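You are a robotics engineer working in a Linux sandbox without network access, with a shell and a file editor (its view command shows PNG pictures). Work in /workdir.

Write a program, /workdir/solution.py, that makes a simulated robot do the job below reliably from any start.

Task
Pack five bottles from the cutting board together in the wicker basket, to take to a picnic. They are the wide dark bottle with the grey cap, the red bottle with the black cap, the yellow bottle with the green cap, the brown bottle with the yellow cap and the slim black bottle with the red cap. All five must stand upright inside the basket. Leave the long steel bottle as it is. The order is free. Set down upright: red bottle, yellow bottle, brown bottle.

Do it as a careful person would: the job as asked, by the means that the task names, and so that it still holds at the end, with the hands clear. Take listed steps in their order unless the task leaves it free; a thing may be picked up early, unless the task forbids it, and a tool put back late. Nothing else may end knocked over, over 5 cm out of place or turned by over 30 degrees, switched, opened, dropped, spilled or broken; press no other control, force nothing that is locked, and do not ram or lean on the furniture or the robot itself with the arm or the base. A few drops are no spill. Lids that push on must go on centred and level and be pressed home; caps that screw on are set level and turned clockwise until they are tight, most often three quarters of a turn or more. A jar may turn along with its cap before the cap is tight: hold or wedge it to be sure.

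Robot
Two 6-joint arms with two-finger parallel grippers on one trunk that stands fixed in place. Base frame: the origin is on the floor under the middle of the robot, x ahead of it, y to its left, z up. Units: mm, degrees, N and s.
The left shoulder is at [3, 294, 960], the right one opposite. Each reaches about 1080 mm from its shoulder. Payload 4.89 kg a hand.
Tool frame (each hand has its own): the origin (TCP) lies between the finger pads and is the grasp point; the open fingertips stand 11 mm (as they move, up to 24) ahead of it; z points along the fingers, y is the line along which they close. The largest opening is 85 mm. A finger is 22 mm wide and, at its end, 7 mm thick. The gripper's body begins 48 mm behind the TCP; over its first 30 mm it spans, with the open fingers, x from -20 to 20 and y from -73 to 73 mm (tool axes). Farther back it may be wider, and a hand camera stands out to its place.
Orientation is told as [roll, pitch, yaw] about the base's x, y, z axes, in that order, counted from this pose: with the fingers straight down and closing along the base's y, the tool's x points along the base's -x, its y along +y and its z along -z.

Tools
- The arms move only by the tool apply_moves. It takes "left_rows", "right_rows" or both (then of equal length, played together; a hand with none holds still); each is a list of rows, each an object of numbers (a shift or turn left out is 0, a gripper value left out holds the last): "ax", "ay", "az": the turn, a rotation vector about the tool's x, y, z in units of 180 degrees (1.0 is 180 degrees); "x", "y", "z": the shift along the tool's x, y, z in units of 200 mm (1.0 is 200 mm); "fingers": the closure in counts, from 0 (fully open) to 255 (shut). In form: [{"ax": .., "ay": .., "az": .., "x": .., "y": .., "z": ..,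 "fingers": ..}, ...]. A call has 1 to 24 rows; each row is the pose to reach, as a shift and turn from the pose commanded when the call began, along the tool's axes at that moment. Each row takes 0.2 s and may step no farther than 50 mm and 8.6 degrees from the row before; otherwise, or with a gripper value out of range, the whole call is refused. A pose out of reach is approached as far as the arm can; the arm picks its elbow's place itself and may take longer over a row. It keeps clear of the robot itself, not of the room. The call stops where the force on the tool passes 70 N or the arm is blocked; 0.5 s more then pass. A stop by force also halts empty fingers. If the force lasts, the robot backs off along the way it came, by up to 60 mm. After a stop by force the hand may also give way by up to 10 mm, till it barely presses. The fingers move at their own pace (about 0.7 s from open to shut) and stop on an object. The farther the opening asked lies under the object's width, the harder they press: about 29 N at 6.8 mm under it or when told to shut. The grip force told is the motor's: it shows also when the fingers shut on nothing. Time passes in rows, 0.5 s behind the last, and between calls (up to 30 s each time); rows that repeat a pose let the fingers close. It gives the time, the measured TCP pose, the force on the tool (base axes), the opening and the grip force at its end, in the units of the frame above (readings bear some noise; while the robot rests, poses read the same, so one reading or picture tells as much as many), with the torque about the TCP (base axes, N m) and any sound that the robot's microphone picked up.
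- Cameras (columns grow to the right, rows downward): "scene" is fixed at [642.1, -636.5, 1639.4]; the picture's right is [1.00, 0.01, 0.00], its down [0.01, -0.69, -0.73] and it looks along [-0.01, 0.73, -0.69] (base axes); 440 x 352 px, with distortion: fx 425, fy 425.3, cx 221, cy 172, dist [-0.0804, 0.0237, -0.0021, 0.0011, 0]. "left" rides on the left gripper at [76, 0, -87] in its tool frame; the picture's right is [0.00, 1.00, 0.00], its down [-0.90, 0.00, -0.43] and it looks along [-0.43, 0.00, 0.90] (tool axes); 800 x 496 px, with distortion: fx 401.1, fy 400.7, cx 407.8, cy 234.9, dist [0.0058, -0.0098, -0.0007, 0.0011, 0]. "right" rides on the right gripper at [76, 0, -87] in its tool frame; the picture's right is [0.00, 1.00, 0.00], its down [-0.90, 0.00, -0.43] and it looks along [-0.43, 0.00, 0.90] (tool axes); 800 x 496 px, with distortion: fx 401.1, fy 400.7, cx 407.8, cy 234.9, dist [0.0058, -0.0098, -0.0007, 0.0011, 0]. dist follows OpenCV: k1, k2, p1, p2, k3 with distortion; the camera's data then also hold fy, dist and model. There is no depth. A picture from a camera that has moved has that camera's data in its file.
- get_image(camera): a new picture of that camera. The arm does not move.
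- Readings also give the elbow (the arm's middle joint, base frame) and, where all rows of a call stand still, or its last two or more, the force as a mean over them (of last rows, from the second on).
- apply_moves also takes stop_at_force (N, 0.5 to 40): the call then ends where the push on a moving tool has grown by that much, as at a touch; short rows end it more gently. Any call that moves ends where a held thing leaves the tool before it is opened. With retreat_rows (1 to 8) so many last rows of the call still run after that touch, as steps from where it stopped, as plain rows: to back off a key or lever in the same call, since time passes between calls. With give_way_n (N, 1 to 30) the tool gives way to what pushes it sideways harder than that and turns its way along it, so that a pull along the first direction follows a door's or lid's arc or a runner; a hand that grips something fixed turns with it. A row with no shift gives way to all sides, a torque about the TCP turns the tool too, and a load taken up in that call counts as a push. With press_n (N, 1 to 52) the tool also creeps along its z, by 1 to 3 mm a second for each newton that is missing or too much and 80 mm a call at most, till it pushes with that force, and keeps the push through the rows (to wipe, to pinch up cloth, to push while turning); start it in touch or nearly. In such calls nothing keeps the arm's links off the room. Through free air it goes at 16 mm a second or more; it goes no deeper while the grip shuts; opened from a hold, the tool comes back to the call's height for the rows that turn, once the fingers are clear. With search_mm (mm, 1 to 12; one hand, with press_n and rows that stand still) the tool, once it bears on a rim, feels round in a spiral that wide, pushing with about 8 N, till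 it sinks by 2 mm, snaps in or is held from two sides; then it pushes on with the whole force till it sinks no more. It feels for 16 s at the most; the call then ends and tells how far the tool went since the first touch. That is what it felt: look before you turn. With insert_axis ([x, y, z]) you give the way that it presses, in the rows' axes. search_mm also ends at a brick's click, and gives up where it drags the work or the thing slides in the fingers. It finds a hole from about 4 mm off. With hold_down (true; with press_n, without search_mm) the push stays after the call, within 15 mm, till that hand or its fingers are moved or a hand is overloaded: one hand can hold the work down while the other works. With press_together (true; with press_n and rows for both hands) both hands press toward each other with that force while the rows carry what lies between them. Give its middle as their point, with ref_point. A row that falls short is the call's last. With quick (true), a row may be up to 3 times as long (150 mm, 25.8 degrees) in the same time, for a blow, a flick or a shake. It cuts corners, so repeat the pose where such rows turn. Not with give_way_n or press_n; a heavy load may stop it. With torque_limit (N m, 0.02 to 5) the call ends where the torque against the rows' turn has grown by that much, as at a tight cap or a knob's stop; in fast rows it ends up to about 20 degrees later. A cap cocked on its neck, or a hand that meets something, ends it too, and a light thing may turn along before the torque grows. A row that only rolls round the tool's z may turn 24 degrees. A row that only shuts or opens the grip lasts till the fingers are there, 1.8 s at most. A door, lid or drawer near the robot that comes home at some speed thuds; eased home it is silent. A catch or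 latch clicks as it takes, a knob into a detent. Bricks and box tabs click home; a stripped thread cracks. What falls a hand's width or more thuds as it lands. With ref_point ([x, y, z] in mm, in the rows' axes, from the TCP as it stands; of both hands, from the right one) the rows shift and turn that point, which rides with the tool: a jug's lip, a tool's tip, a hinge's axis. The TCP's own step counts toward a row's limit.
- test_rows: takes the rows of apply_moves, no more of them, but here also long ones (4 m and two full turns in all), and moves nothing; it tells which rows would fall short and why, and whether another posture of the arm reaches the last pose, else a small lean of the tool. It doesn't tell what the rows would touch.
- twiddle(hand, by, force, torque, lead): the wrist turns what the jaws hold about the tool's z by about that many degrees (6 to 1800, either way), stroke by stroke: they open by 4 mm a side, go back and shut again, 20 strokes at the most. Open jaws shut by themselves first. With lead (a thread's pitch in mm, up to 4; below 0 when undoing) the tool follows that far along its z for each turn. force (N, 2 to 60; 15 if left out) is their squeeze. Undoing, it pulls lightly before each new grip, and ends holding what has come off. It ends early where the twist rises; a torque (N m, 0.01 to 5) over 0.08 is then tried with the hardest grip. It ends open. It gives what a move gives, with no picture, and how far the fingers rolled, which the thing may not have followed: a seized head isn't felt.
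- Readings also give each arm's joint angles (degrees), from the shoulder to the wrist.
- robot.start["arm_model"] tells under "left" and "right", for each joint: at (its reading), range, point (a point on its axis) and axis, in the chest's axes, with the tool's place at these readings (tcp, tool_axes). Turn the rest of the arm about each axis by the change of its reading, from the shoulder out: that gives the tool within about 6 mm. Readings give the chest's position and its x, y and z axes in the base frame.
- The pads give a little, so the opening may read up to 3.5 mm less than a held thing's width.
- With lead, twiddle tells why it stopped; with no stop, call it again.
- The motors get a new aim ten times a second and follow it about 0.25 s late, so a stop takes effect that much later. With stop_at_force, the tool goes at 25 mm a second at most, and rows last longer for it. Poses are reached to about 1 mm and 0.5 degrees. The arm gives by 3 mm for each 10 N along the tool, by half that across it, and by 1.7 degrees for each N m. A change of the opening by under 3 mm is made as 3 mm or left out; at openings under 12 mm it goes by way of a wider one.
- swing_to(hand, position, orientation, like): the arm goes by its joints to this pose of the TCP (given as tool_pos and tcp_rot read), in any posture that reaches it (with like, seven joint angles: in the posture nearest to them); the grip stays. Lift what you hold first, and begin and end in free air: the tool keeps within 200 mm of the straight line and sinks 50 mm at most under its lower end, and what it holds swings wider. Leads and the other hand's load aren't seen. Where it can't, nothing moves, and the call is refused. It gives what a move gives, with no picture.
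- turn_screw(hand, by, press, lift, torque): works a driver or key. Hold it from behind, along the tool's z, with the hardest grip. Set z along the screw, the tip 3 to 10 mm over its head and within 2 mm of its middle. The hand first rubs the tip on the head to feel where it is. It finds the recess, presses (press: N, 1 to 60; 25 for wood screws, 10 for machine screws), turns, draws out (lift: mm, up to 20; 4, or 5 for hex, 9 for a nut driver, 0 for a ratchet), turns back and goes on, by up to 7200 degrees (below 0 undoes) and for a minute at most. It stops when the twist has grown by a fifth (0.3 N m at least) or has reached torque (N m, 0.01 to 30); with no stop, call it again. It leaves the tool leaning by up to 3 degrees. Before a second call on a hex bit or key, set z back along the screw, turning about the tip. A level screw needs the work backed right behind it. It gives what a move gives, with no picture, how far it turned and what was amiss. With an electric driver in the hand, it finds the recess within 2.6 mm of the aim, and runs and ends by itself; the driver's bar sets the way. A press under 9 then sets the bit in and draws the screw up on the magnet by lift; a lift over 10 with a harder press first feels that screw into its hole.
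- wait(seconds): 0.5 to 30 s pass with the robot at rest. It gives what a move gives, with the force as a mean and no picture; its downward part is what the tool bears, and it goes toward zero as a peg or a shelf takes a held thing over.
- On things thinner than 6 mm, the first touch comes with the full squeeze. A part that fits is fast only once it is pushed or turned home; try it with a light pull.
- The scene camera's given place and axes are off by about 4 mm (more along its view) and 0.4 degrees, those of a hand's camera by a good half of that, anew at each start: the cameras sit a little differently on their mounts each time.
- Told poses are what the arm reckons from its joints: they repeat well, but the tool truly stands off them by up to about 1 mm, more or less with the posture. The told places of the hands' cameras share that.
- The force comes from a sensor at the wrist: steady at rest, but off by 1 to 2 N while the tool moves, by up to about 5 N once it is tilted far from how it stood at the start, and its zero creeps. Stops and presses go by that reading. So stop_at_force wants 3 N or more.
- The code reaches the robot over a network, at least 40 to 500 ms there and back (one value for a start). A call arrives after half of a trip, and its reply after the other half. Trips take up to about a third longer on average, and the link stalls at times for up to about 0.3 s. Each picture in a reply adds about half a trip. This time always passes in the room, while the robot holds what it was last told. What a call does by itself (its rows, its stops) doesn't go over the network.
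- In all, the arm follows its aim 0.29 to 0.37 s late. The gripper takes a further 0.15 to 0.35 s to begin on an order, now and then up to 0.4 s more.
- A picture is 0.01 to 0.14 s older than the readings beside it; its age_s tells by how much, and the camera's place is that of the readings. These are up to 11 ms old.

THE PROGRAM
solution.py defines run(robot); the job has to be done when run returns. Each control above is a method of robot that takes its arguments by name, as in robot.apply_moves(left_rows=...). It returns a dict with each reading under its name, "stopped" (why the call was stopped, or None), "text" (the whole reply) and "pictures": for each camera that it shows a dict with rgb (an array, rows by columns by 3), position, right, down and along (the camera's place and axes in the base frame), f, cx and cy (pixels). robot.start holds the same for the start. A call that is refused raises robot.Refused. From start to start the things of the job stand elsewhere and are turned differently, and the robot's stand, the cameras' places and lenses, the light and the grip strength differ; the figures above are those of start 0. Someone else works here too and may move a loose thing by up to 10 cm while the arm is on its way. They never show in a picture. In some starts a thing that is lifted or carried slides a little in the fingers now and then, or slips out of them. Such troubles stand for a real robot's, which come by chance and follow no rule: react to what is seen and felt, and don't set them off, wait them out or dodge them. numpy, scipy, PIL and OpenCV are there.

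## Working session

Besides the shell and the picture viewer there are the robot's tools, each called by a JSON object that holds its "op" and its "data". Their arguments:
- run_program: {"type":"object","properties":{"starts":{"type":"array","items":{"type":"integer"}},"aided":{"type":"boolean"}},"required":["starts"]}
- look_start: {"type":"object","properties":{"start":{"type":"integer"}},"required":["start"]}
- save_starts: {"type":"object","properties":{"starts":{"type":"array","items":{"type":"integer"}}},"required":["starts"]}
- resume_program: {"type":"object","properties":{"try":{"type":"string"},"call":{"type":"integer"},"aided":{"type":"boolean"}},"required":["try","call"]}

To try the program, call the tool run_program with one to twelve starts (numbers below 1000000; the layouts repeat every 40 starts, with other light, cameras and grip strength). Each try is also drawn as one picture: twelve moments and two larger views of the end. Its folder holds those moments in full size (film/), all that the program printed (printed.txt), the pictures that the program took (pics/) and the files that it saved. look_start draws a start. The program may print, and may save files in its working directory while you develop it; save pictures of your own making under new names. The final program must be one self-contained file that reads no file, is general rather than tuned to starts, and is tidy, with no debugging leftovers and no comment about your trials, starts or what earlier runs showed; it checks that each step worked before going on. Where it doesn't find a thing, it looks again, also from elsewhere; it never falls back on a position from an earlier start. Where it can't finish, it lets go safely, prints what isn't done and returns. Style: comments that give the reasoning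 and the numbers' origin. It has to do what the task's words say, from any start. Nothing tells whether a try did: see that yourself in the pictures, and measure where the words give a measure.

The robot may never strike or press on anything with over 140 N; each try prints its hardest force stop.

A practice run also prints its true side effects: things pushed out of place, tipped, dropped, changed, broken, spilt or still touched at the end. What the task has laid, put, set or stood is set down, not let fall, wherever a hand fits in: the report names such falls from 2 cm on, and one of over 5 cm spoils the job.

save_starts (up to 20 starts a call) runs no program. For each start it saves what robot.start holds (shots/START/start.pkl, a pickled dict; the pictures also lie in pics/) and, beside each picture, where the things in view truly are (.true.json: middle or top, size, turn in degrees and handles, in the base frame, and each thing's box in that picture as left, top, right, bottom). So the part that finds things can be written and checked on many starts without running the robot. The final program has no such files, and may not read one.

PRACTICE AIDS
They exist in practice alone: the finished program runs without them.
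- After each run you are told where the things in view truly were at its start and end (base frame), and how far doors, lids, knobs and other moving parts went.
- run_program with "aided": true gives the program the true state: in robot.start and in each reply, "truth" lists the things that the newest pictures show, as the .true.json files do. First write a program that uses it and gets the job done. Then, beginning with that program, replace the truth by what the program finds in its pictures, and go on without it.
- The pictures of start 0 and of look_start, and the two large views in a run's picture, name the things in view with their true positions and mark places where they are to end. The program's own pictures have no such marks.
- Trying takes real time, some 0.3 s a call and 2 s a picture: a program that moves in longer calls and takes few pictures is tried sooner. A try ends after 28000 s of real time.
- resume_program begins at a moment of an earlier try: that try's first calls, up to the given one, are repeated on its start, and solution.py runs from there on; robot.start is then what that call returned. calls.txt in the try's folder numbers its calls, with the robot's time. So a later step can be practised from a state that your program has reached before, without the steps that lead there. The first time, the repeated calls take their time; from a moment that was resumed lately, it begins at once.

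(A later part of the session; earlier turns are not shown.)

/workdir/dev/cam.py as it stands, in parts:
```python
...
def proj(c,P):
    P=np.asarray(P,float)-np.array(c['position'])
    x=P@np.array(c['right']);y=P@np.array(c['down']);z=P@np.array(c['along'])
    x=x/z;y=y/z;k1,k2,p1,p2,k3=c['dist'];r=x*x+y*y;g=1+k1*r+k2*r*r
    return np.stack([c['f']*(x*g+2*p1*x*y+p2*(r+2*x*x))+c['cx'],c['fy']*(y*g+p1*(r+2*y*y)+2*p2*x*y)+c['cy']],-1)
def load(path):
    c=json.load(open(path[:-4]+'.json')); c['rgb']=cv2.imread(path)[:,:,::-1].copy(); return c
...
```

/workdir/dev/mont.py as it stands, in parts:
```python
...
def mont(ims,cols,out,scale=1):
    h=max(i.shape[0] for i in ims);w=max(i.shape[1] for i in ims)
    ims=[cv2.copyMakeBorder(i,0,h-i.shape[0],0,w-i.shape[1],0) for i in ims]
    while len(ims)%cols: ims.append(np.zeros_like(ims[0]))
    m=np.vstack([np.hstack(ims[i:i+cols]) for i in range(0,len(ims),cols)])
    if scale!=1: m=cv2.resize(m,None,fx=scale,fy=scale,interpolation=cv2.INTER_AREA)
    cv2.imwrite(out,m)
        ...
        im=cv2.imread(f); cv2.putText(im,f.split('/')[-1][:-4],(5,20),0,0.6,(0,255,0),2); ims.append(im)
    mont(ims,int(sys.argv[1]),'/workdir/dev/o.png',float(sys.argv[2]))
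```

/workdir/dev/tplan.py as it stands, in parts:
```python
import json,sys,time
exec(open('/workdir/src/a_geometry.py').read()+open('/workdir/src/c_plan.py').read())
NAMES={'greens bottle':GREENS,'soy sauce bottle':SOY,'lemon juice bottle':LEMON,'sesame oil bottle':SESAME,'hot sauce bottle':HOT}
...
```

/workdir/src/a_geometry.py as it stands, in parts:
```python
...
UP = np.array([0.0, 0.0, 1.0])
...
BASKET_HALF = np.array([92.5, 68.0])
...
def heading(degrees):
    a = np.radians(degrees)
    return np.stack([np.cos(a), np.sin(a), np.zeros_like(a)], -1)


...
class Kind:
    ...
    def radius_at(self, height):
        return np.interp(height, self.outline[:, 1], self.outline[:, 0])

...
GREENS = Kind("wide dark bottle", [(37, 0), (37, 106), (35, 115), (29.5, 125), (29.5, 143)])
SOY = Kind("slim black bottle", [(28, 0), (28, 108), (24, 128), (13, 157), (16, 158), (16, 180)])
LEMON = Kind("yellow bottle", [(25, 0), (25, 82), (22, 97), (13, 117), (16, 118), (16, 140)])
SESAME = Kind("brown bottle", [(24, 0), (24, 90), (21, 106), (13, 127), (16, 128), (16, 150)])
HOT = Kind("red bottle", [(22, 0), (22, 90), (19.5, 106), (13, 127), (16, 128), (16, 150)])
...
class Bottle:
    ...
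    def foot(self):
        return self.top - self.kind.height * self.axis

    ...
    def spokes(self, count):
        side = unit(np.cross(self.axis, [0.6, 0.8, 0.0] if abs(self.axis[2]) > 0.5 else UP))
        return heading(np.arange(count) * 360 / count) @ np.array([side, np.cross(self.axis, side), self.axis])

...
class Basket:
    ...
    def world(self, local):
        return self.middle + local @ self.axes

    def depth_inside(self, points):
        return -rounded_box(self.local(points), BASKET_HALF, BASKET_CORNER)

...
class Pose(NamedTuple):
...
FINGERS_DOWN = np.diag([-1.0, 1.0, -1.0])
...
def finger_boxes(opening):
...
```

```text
truly, at the end (base frame, mm): greens bottle middle [847.0, -101.0, 1005.0], turned -113.0 degrees; woven basket top [680.0, -41.0, 939.0], turned -90.0 degrees; hot sauce bottle middle [691.0, 180.0, 956.0], turned 135.0 degrees; lemon juice bottle middle [648.0, 18.0, 1009.0], turned -52.0 degrees; sesame oil bottle middle [659.0, 212.0, 1009.0], turned 163.0 degrees; soy sauce bottle middle [709.0, 10.0, 1029.0], turned 7.0 degrees; greens bottle cap middle [847.0, -101.0, 1072.0], turned -113.0 degrees; woven basket middle [680.0, -41.0, 984.0], turned -90.0 degrees; cutting board middle [810.0, 42.0, 926.0], turned -90.0 degrees; steel bottle middle [958.0, 6.0, 968.0], turned 0.0 degrees; freezer door middle [475.0, 594.0, 1319.0], turned to 0.0 degrees (shut 0.0, open 115.0)
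truly, parts that move: dish soap trigger turns from 0 (shut) to 22 (open) degrees: -0 at the start, -0 to -0 on the way, -0 at the end; kitchen timer dial turns from 0 (shut) to 330 (open) degrees: 0 at the start, 0 to 0 on the way, 0 at the end; freezer door turns from 0 (shut) to 115 (open) degrees: 0 at the start, 0 to 0 on the way, 0 at the end; faucet spout turns from 0 (shut) to 95 (open) degrees: 0 at the start, 0 to 0 on the way, 0 at the end; disposal switch turns from 0 (shut) to 44 (open) degrees: -0 at the start, -0 to -0 on the way, -0 at the end; faucet lever turns from 0 (shut) to 32 (open) degrees: -0 at the start, -0 to -0 on the way, -0 at the end
 -129.7] w=31.2 g=30.4 F=[0.9, 0.0, 0.2] T=[-0.03, 0.08, 0.03]  
    [38] apply_moves t=85.8 p=[705.4, 8.5, 1284.0] o=[0.2, 30.1, -139.7] w=31.2 g=29.3 F=[1.1, 0.5, -3.4] T=[-0.09, 0.16, 0.03]  
      truth soy sauce bottle [709.0, 11.0, 1198.0] 0 7.0 [1108.0, 1288.0] {}
   expected centre [ 708.99560926   10.5017714  1197.90826116] true [ 709.   11. 1198.] 0
    [41] apply_moves t=93.5 p=[704.8, 7.7, 1129.9] o=[0.2, 30.1, -139.7] w=31.2 g=30.0 F=[1.1, -0.1, -2.8] T=[-0.04, 0.2, 0.07]  
      truth soy sauce bottle [708.0, 10.0, 1043.0] 0 7.0 [953.0, 1134.0] {}
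    [42] apply_moves t=96.9 p=[704.8, 8.1, 1115.7] o=[0.1, 30.1, -139.8] w=31.2 g=29.8 F=[0.9, 0.0, -1.9] T=[-0.01, 0.15, 0.06] stopped in row 13 (right hand): the force on the tool changed by as much as was asked; the commanded pose now lies on the row's line, as far along as the tool got 
      truth soy sauce bottle [708.0, 10.0, 1029.0] 0 7.0 [939.0, 1119.0] {}
   goal z 1115.9282032302756
    [44] apply_moves t=98.7 p=[704.8, 8.1, 1115.8] o=[0.1, 30.1, -139.7] w=46.4 g=0.1 F=[1.0, 0.1, 0.2] T=[-0.03, 0.12, 0.05]  
    [45] apply_moves t=100.3 p=[704.6, 8.0, 1186.2] o=[0.2, 30.1, -139.7] w=46.4 g=0.0 F=[0.9, 0.2, -0.5] T=[-0.02, 0.07, 0.02]  
   wanted [708.51536792  10.53222427] got [ 709.   10. 1119.] 0
NEXT red bottle [ 822.  204. 1084.]
    [47] apply_moves t=104.6 p=[787.4, 162.7, 1136.8] o=[-0.3, 39.7, -130.3] w=55.6 g=0.1 F=[1.5, -0.4, -0.4] T=[0.06, 0.12, 0.14]  
    [49] apply_moves t=108.8 p=[818.8, 199.7, 1079.3] o=[-0.3, 39.7, -130.4] w=55.6 g=0.0 F=[1.0, 0.0, -0.5] T=[0.02, 0.05, 0.09]  
    [51] apply_moves t=110.7 p=[818.8, 199.7, 1079.3] o=[-0.3, 39.7, -130.4] w=31.2 g=29.5 F=[1.1, -0.1, -0.5] T=[0.07, 0.07, 0.1]  
    [52] apply_moves t=114.2 p=[757.6, 149.6, 1245.4] o=[-0.2, 39.8, -130.4] w=0.0 g=24.0 F=[1.2, 0.7, -0.5] T=[-0.06, 0.1, 0.03] stopped in row 9 (right hand): the held thing left the tool; the commanded pose is now the measured one 
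      truth hot sauce bottle [747.0, 126.0, 959.0] 87 -40.0 [925.0, 993.0] {}
      truth hot sauce bottle [728.0, 143.0, 956.0] 90 135.0 [930.0, 981.0] {}
      truth hot sauce bottle [709.0, 162.0, 956.0] 90 135.0 [930.0, 981.0] {}
   expected centre [ 760.79466674  153.8942703  1175.10885836] true [709. 162. 956.] 90
LOST
    [55] apply_moves t=117.7 p=[705.0, -77.8, 1300.1] o=[-0.2, 34.9, -134.9] w=85.2 g=0.1 F=[1.0, 0.7, -0.3] T=[-0.07, 0.1, 0.02]  
      truth hot sauce bottle [691.0, 180.0, 956.0] 90 135.0 [925.0, 987.0] {}
FALLEN

start 12: the program ran to its end; ended at 173 s after 81 calls; force stops 0; side effects: none; picture: runs/004_start12/film.png
truly, at the start (base frame, mm): greens bottle middle [884.0, -200.0, 1005.0], turned 6.0 degrees; hot sauce bottle middle [695.0, 10.0, 1009.0], turned -90.0 degrees; lemon juice bottle middle [698.0, 110.0, 1004.0], turned 3.0 degrees; sesame oil bottle middle [862.0, -13.0, 1009.0], turned -159.0 degrees; soy sauce bottle middle [941.0, 117.0, 1023.0], turned -4.0 degrees; freezer door middle [525.0, 494.0, 1319.0], turned to 0.0 degrees (shut 0.0, open 115.0); sweetener box middle [664.0, -645.0, 992.0], turned -98.0 degrees; dish soap trigger middle [562.0, -978.0, 1143.0], turned to -0.0 degrees (shut 0.0, open 22.0)
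truly, at the end (base frame, mm): greens bottle middle [754.0, -166.0, 1011.0], turned 6.0 degrees; hot sauce bottle middle [692.0, -141.0, 1014.0], turned -20.0 degrees; lemon juice bottle middle [761.0, -81.0, 1009.0], turned 3.0 degrees; sesame oil bottle middle [695.0, -200.0, 1014.0], turned 170.0 degrees; soy sauce bottle middle [701.0, -83.0, 1029.0], turned 6.0 degrees; greens bottle cap middle [754.0, -166.0, 1078.0], turned 6.0 degrees; woven basket middle [730.0, -140.0, 984.0], turned -90.0 degrees; freezer door middle [525.0, 494.0, 1319.0], turned to 0.0 degrees (shut 0.0, open 115.0); cutting board middle [860.0, -58.0, 926.0], turned -90.0 degrees; steel bottle middle [1008.0, -94.0, 968.0], turned 0.0 degrees
truly, parts that move: freezer door turns from 0 (shut) to 115 (open) degrees: 0 at the start, 0 to 0 on the way, 0 at the end; dish soap trigger turns from 0 (shut) to 22 (open) degrees: -0 at the start, -0 to -0 on the way, -0 at the end; faucet spout turns from 0 (shut) to 95 (open) degrees: 0 at the start, 0 to 0 on the way, 0 at the end; faucet lever turns from 0 (shut) to 32 (open) degrees: -0 at the start, -0 to -0 on the way, -0 at the end
 0.04] stopped in row 13 (right hand): the force on the tool changed by as much as was asked; the commanded pose now lies on the row's line, as far along as the tool got 
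      truth hot sauce bottle [692.0, -141.0, 1014.0] 0 -20.0 [939.0, 1089.0] {}
   goal z 1086.8784620240976
    [63] apply_moves t=137.1 p=[693.3, -142.0, 1087.3] o=[-0.1, 10.0, -49.7] w=45.9 g=0.1 F=[-0.4, 0.4, 0.6] T=[-0.03, -0.05, 0.05]  
    [64] apply_moves t=138.7 p=[693.0, -142.3, 1157.2] o=[-0.1, 10.0, -49.7] w=45.9 g=0.1 F=[0.0, -0.3, -0.3] T=[0.08, 0.01, 0.01]  
   wanted [ 691.95461492 -140.83471392] got [ 692. -141. 1089.] 0
NEXT slim black bottle [ 941.  117. 1113.]
    [66] apply_moves t=143.9 p=[891.4, 76.7, 1157.0] o=[0.1, 50.1, -139.7] w=55.9 g=0.2 F=[1.5, -0.6, 4.7] T=[-0.2, 0.46, 0.15]  
    [68] apply_moves t=147.9 p=[935.0, 114.1, 1108.2] o=[0.1, 50.1, -139.6] w=55.9 g=0.2 F=[1.7, -1.0, 4.0] T=[-0.1, 0.42, 0.21]  
    [70] apply_moves t=149.8 p=[935.1, 113.8, 1108.2] o=[0.0, 50.1, -139.7] w=30.8 g=44.2 F=[1.9, -0.9, 4.8] T=[-0.14, 0.47, 0.19]  
      truth soy sauce bottle [941.0, 118.0, 1024.0] 1 -4.0 [933.0, 1114.0] {}
    [71] apply_moves t=154.9 p=[695.9, -88.7, 1283.7] o=[0.0, 50.3, -129.9] w=30.8 g=44.4 F=[1.9, -0.9, 0.4] T=[-0.17, 0.41, 0.23]  
      truth soy sauce bottle [701.0, -84.0, 1199.0] 0 6.0 [1109.0, 1289.0] {}
   expected centre [ 701.15846296  -84.55534333 1198.52290249] true [ 701.  -84. 1199.] 0
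    [74] apply_moves t=162.5 p=[694.9, -87.5, 1128.7] o=[0.0, 50.3, -129.8] w=30.8 g=43.8 F=[1.5, -0.7, 1.1] T=[-0.22, 0.42, 0.2]  
      truth soy sauce bottle [700.0, -83.0, 1044.0] 0 6.0 [954.0, 1134.0] {}
    [75] apply_moves t=165.9 p=[695.2, -87.8, 1114.2] o=[0.0, 50.3, -129.9] w=30.8 g=44.3 F=[1.2, -1.2, 2.0] T=[-0.22, 0.39, 0.2] stopped in row 14 (right hand): the force on the tool changed by as much as was asked; the commanded pose now lies on the row's line, as far along as the tool got 
      truth soy sauce bottle [700.0, -83.0, 1030.0] 0 6.0 [939.0, 1120.0] {}
   goal z 1114.1423008774923
    [77] apply_moves t=167.7 p=[695.2, -87.7, 1114.3] o=[0.0, 50.3, -129.8] w=46.4 g=0.2 F=[1.3, -0.8, 4.7] T=[-0.23, 0.38, 0.18]  
    [78] apply_moves t=169.3 p=[695.2, -87.6, 1184.5] o=[0.0, 50.2, -129.9] w=46.4 g=0.1 F=[1.1, -0.8, 3.5] T=[-0.13, 0.28, 0.16]  
   wanted [700.02379753 -83.52860665] got [ 701.  -83. 1119.] 0
    [80] apply_moves t=172.7 p=[725.5, -227.8, 1279.8] o=[-0.2, 29.7, -135.0] w=85.3 g=0.1 F=[1.0, -0.3, 2.0] T=[-0.01, 0.17, 0.09]
```

```bash
cd /workdir; for r in runs/003_start0 runs/004_start*; do echo "== $r"; grep -E "NEXT|MOVED|left the tool|NO ROUTE|FALLEN|LOST|stopped" $r/printed.txt | grep -v "changed by as much" | sed -E 's/ o=.*w=/ w=/; s/F=.*\] stopped/stopped/; s/; the commanded.*//; s/NEXT (\w+) (\w+ )?bottle.*/\1/' | tr '\n' ';' | cut -c1-900; echo; done; grep -B7 -A6 LOST runs/003_start0/printed.txt | cut -c1-260
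```

```text
== runs/003_start0
wide;yellow;LOST;yellow;brown;slim;red;

== runs/004_start1
yellow;red;slim;NO ROUTE;wide;brown;

== runs/004_start10
yellow;slim;red;wide;brown;

== runs/004_start11
yellow;    [15] apply_moves t=33.3 p=[633.8, 99.9, 1173.0] w=0.0 g=19.5 stopped in row 6 (right hand): the held thing left the tool;LOST;yellow;slim;red;    [52] apply_moves t=114.2 p=[757.6, 149.6, 1245.4] w=0.0 g=24.0 stopped in row 9 (right hand): the held thing left the tool;LOST;FALLEN;

== runs/004_start12
yellow;wide;brown;red;slim;

== runs/004_start2
yellow;slim;red;wide;brown;

== runs/004_start3
yellow;red;wide;brown;slim;

== runs/004_start4
slim;yellow;red;wide;brown;    [71] apply_moves t=160.3 p=[665.8, 86.0, 1197.0] w=0.0 g=30.6 stopped in row 8 (right hand): the held thing left the tool;LOST;brown;

== runs/004_start5
yellow;red;    [29] apply_moves t=68.2 p=[670.8, 118.8, 1178.6] w=0.0 g=20.8 stopped in row 6 (right hand): the held thing left the tool;LOST;red;    [39] apply_moves t=88.0 p=[671.0, 119.3, 1217.2] w=0.0 g=21.4 stopped in row 8 (right hand): the held thing left the tool;LOST;red;    [49] apply_moves t=107.3 p=[674.6, 120.6, 1140.2] w=0.0 g=20.1 stopped in row 5 (right hand): the held thing left the tool;LOST;red;slim;wide;    [87] apply_moves t=189.0 p=[837.3, -104.9, 1188.6] w=5.1 g=1.6 stopped in row 7 (right hand): the held thing left the tool;LOST;wide;brown;    [111] apply_moves t=238.6 p=[843.9, 144.2, 1148.2] w=0.0 g=21.1 stopped in row 6 (right hand): the held thing left the tool;LOST;

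== runs/004_start6
yellow;red;slim;wide;brown;

== runs/004_start7
yellow;wide;brown;red;slim;

== runs/004_start8
yellow;red;wide;slim;brown;

== runs/004_start9
yellow;wide;brown;red;slim;

    [24] apply_moves t=55.9 p=[748.0, 38.3, 1136.0] o=[0.7, 30.2, -60.8] w=56.3 g=0.1 F=[0.0, 0.8, -0.5] T=[-0.11, 0.03, 0.09]  
    [26] apply_moves t=60.0 p=[729.8, 71.7, 1071.1] o=[0.7, 30.2, -60.8] w=56.0 g=0.1 F=[0.4, 0.3, -0.8] T=[-0.03, 0.07, 0.1]  
    [28] apply_moves t=62.5 p=[730.0, 71.7, 1071.4] o=[0.7, 30.3, -60.9] w=31.6 g=28.9 F=[0.6, 0.8, -0.2] T=[-0.06, 0.09, 0.11]  
      truth lemon juice bottle [730.0, 76.0, 1005.0] 2 173.0 [934.0, 1076.0] {}
    [29] apply_moves t=66.3 p=[639.4, 7.2, 1255.3] o=[0.7, 30.2, -60.9] w=31.6 g=28.5 F=[0.5, 0.7, -4.1] T=[-0.03, 0.11, 0.1]  
      truth lemon juice bottle [639.0, 12.0, 1189.0] 2 173.0 [1118.0, 1260.0] {}
   expected centre [ 641.39779579   12.50396018 1187.89361107] true [ 639.   12. 1189.] 2
LOST
    [32] apply_moves t=70.6 p=[705.4, -177.7, 1300.4] o=[0.1, 34.7, -134.7] w=85.3 g=0.0 F=[-0.7, 1.1, 0.4] T=[-0.25, -0.09, -0.04]  ['heard: thud']
      truth lemon juice bottle [637.0, 8.0, 1004.0] 0 171.0 [934.0, 1074.0] {}
NEXT yellow bottle [ 637.    8. 1074.]
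    [34] apply_moves t=77.0 p=[629.1, -32.5, 1135.6] o=[0.1, 30.0, -99.9] w=56.0 g=0.1 F=[-0.1, 0.5, 0.6] T=[-0.19, -0.03, 0.06]  
    [36] apply_moves t=81.0 p=[635.4, 3.5, 1071.0] o=[0.1, 30.0, -100.0] w=56.0 g=0.0 F=[0.5, 0.7, 0.0] T=[-0.17, 0.03, 0.11]  
    [38] apply_moves t=83.6 p=[635.4, 3.4, 1071.4] o=[0.1, 30.0, -100.0] w=30.4 g=28.8 F=[0.5, 0.5, 0.5] T=[-0.14, 0.04, 0.09]  
```

```bash
cd /workdir; cat > dev/data.py <<'E'
import pickle,glob,sys,json,cv2,numpy as np
def entries(run,cam='right'):
    log=pickle.load(open(run+'/log.pkl','rb'))
    files=sorted(f for f in glob.glob(run+'/pics/*.png') if not f.split('/')[-1].startswith('000'))
    files.sort(key=lambda f:int(f.split('/')[-1].split('_')[0]))
    assert len(files)==len(log),(len(files),len(log))
    for e,f in zip(log,files): e['file']=f
    return [e for e in log if e['cam']==cam]
def picture(e):
    f=e['file']; c=json.load(open(f[:-4]+'.json')); c['rgb']=cv2.imread(f)[:,:,::-1].copy()
    for k in ('position','right','down','along','dist'): c[k]=np.array(c[k],float)
    return c
E
python3 - <<'E'
import sys; sys.path.insert(0,'/workdir/dev')
from data import *; from mont import mont
ims=[]
for s,ii in [(1,[1,3,4]),(2,[15,16,17]),(3,[18,19,20]),(6,[25,26,28]),(9,[0,13,14]),(11,[1,-2,-1])]:
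    E=entries(f'/workdir/runs/004_start{s}')
    for i in ii:
        im=cv2.imread(E[i]['file']); cv2.putText(im,f'{s}:{i}',(5,30),0,1,(0,255,0),2); ims.append(im)
mont(ims,3,'/workdir/dev/o.png',.65)
for s in range(1,13):
    E=entries(f'/workdir/runs/004_start{s}'); first={}
    for e in E:
        for t in e['truth']:
            if 'centre' in t and t['name'] in ('woven basket','steel bottle','cutting board'):
                c=np.array(t['centre']); f=first.setdefault(t['name'],c)
                if np.linalg.norm(c-f)>3: print(s,t['name'],f,c); first[t['name']]=c
E
for r in runs/004_start*; do awk '/NEXT/{exit} /truth /{print FILENAME, $0}' $r/printed.txt | grep -v steel | cut -c1-150; done
```

```text
(no output)
```

View /workdir/dev/o.png

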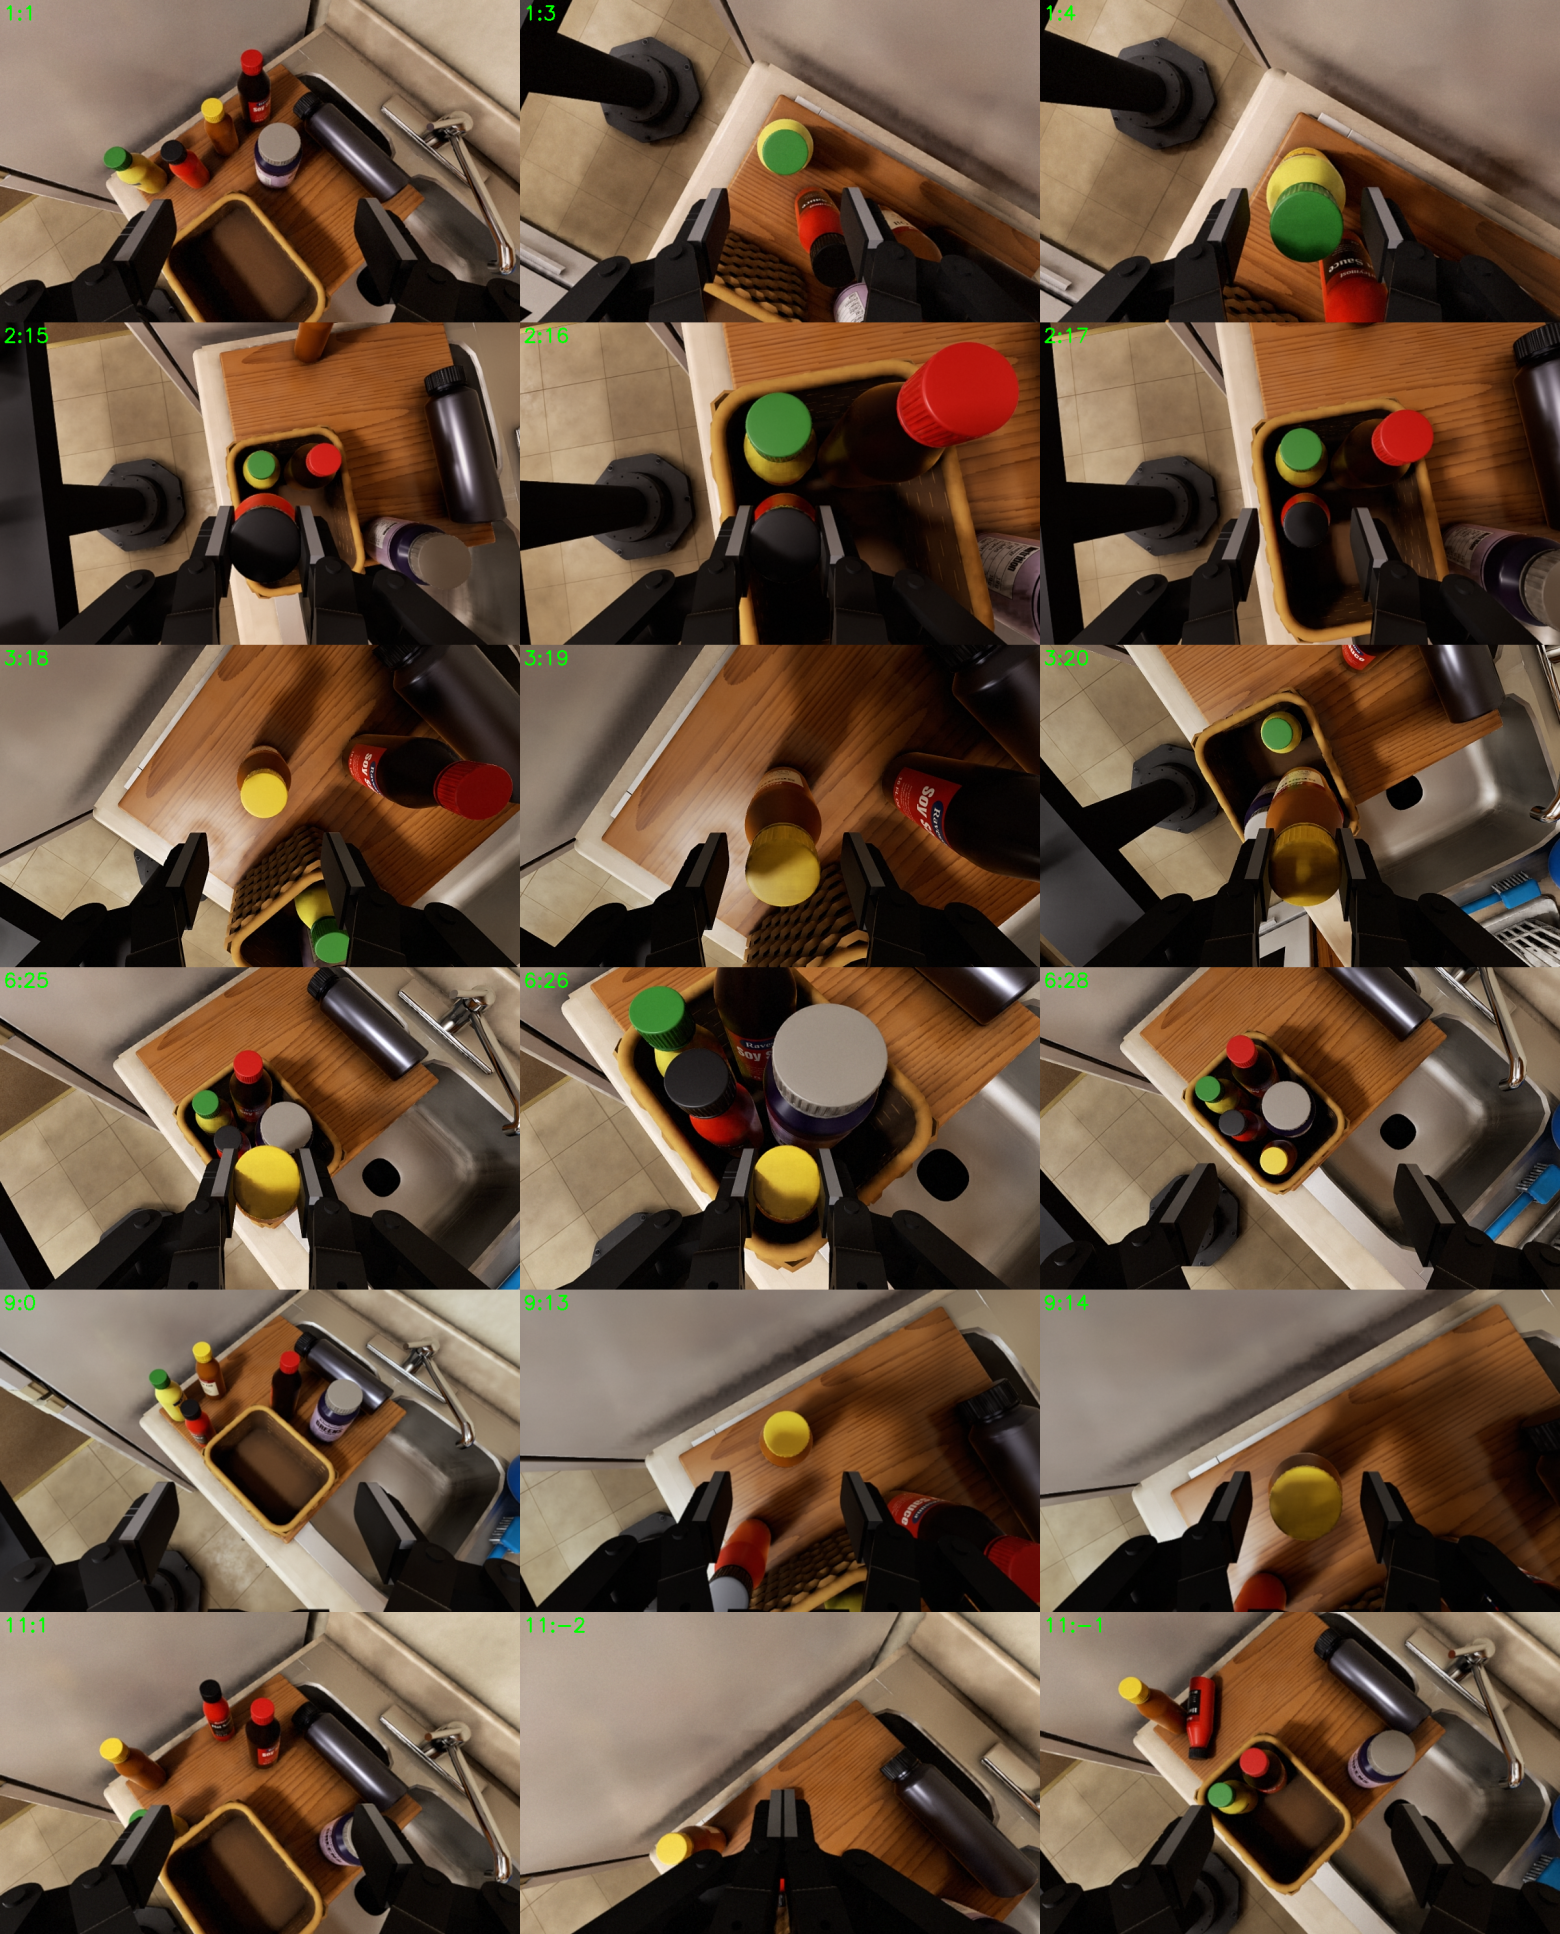

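```bash
cd /workdir; cat > dev/stats.py <<'E'
import sys; sys.path.insert(0,'/workdir/dev')
from data import *; from cam import proj
exec(open('/workdir/src/a_geometry.py').read())
NAMES={'greens bottle':GREENS,'soy sauce bottle':SOY,'lemon juice bottle':LEMON,'sesame oil bottle':SESAME,'hot sauce bottle':HOT}
def hull(c,pts):
    return cv2.convexHull(proj(c,pts).astype(np.float32)).astype(np.int32)
S={}
for run in ['/workdir/runs/003_start0']+sorted(glob.glob('/workdir/runs/004_*')):
    for e in entries(run)[::2]:
        c=picture(e); pose=Pose(np.array(e['p']),Rotation.from_euler('xyz',e['o'],degrees=True).as_matrix()@FINGERS_DOWN)
        lab=np.zeros((496,800),np.int32); names=['bg']
        def paint(n,pts):
            if ((pts-c['position'])@c['along']).min()<40: return
            names.append(n); cv2.fillConvexPoly(lab,hull(c,pts),len(names)-1)
        K=e['known']; bd=np.array(K['freezer door']['centre'][:2])+[330,-552]
        paint('board',np.array([[bd[0]+a*195,bd[1]+b*197,934] for a in(-1,1) for b in (-1,1)]))
        paint('steel',np.array([[bd[0]+a,bd[1]+b,z] for a in(105,210) for b in (-175,100) for z in (934,1000)]))
        t=K['woven basket']; bk=Basket(np.array(t['centre'][:2]),t['yaw'])
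        ang=np.arange(0,360,10.)+5; h=heading(ang)[:,:2]
        ring=lambda g,z: np.c_[bk.world(np.sign(h)*(BASKET_HALF-25)+h*(25+g)),np.full(len(h),z)]
        paint('wall',np.vstack([ring(12,934),ring(12,1034)]))
        items=[(1034,'rim',ring(10,1034)),(1034.1,'inside',ring(1,1034))]
        seen={t['name'] for t in e['truth']}
        for n,k in NAMES.items():
            t=K[n]
            if t['tilt']>5: continue
            b=Bottle(k,np.array(t['centre'])+UP*k.height/2,UP); ins=bk.depth_inside(b.top)>0
            for z in np.r_[np.arange(0,k.height,4),k.height]:
                part='top' if z==k.height else 'capside' if z>k.height-k.cap_height else 'shoulder' if z>k.height*.66 else 'body'
                zz=b.foot[2]+z
                if ins and zz<1034: continue
                items.append((zz,n.split()[0]+' '+part if n in seen else 'x',b.foot+z*UP+k.radius_at(z)*b.spokes(24)))
        for z,n,p in sorted(items,key=lambda i:i[0]): paint(n,p)
        for bx in finger_boxes(min(e['w'],85)):
            for m in (1,-1):
                p=np.array(list(itertools.product(*bx)))*[1,m,1]; p[:,2]=np.maximum(p[:,2],-50); paint('finger',pose.p+p@pose.R.T)
        un=sorted(set(names)); L=np.array([un.index(n) for n in names])[lab].astype(np.uint8)
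        good=(cv2.erode(L,np.ones((9,9)))==cv2.dilate(L,np.ones((9,9))))
        rgb=cv2.GaussianBlur(c['rgb'],(0,0),1)
        for i,n in enumerate(un):
            px=rgb[good&(L==i)]
            if len(px)>20: S.setdefault(n,[]).append(px[np.random.randint(0,len(px),60)])
pickle.dump(S,open('/workdir/dev/S.pkl','wb'))
for n in sorted(S):
    px=np.vstack(S[n]); hsv=cv2.cvtColor(px[None].astype(np.float32)/255,cv2.COLOR_RGB2HSV)[0]; h=(hsv[:,0]+180)%360-180
    q=[2,10,50,90,98]; print(f'{n:16s}{len(S[n]):4d} H',np.percentile(h,q).round().astype(int),'S',np.percentile(hsv[:,1],q).round(2),'V',np.percentile(hsv[:,2],q).round(2))
E
python3 dev/stats.py
```

```text
bg               201 H [ 0 22 30 36 40] S [0.09 0.18 0.3  0.47 0.75] V [0.02 0.19 0.58 0.79 0.93]
board            198 H [18 22 25 27 28] S [0.55 0.68 0.76 0.91 0.96] V [0.17 0.27 0.56 0.71 0.77]
finger           202 H [-15   0  24  35  60] S [0.02 0.17 0.43 0.74 0.93] V [0.01 0.02 0.09 0.62 0.85]
greens body       77 H [-45 -31  -3  20  24] S [0.1  0.17 0.27 0.59 0.8 ] V [0.04 0.16 0.42 0.67 0.82]
greens capside    31 H [12 22 27 33 36] S [0.14 0.2  0.29 0.58 0.83] V [0.03 0.12 0.35 0.58 0.72]
greens shoulder  126 H [-98 -91 -67  16  28] S [0.12 0.22 0.5  0.72 0.91] V [0.02 0.04 0.12 0.33 0.58]
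greens top       137 H [21 24 28 33 36] S [0.11 0.15 0.23 0.43 0.69] V [0.16 0.31 0.58 0.7  0.76]
hot body          92 H [ 0  2  7 21 26] S [0.29 0.62 0.96 0.99 1.  ] V [0.04 0.13 0.33 0.65 0.82]
hot capside       60 H [ 0  0 15 27 38] S [0.17 0.4  0.7  0.88 1.  ] V [0.01 0.02 0.04 0.16 0.51]
hot shoulder     121 H [-3  0  4  8 22] S [0.66 0.89 0.98 0.99 1.  ] V [0.08 0.16 0.48 0.83 0.91]
hot top          125 H [-60 -10  12  24  36] S [0.03 0.07 0.21 0.47 0.69] V [0.01 0.04 0.11 0.34 0.59]
inside           174 H [-16   0  20  29  60] S [0.   0.44 0.75 0.94 1.  ] V [0.   0.01 0.09 0.38 0.6 ]
lemon body        32 H [23 28 40 50 55] S [0.39 0.61 0.83 0.96 0.98] V [0.15 0.27 0.54 0.82 0.89]
lemon capside     63 H [ 28  52  90 107 112] S [0.25 0.58 0.78 0.91 0.96] V [0.02 0.06 0.21 0.54 0.77]
lemon shoulder   144 H [19 28 44 54 58] S [0.54 0.63 0.81 0.95 0.98] V [0.1  0.17 0.52 0.88 0.99]
lemon top        133 H [ 90 102 109 113 115] S [0.4  0.49 0.64 0.82 0.89] V [0.08 0.16 0.52 0.63 0.68]
rim              162 H [23 27 33 38 40] S [0.25 0.6  0.69 0.85 0.92] V [0.23 0.37 0.7  0.84 0.91]
sesame body      133 H [ 6 12 22 32 39] S [0.21 0.4  0.96 0.98 0.99] V [0.14 0.2  0.38 0.67 0.86]
sesame capside    65 H [23 32 41 48 50] S [0.75 0.82 0.89 0.96 0.98] V [0.24 0.4  0.67 0.9  0.96]
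sesame shoulder  128 H [ 6 13 24 27 29] S [0.57 0.87 0.96 0.98 0.99] V [0.11 0.2  0.42 0.63 0.69]
sesame top       108 H [26 36 49 52 53] S [0.57 0.67 0.79 0.92 0.96] V [0.25 0.42 0.89 1.   1.  ]
soy body         111 H [-11   0   9  20  30] S [0.3  0.6  0.91 0.97 1.  ] V [0.01 0.03 0.09 0.56 0.76]
soy capside       69 H [ 0  1  3 15 30] S [0.35 0.8  0.94 0.97 0.99] V [0.02 0.07 0.58 0.76 0.84]
soy shoulder     138 H [ 0  0 11 24 35] S [0.29 0.62 0.84 0.94 0.97] V [0.01 0.03 0.07 0.17 0.58]
soy top          108 H [ 1  2  3 24 36] S [0.21 0.74 0.89 0.95 0.97] V [0.11 0.26 0.73 0.86 0.93]
steel            184 H [-96 -25  21  30  35] S [0.05 0.11 0.52 0.91 0.96] V [0.02 0.06 0.22 0.6  0.84]
wall              70 H [ 7 12 23 29 33] S [0.26 0.65 0.87 0.95 1.  ] V [0.02 0.05 0.16 0.58 0.77]
```

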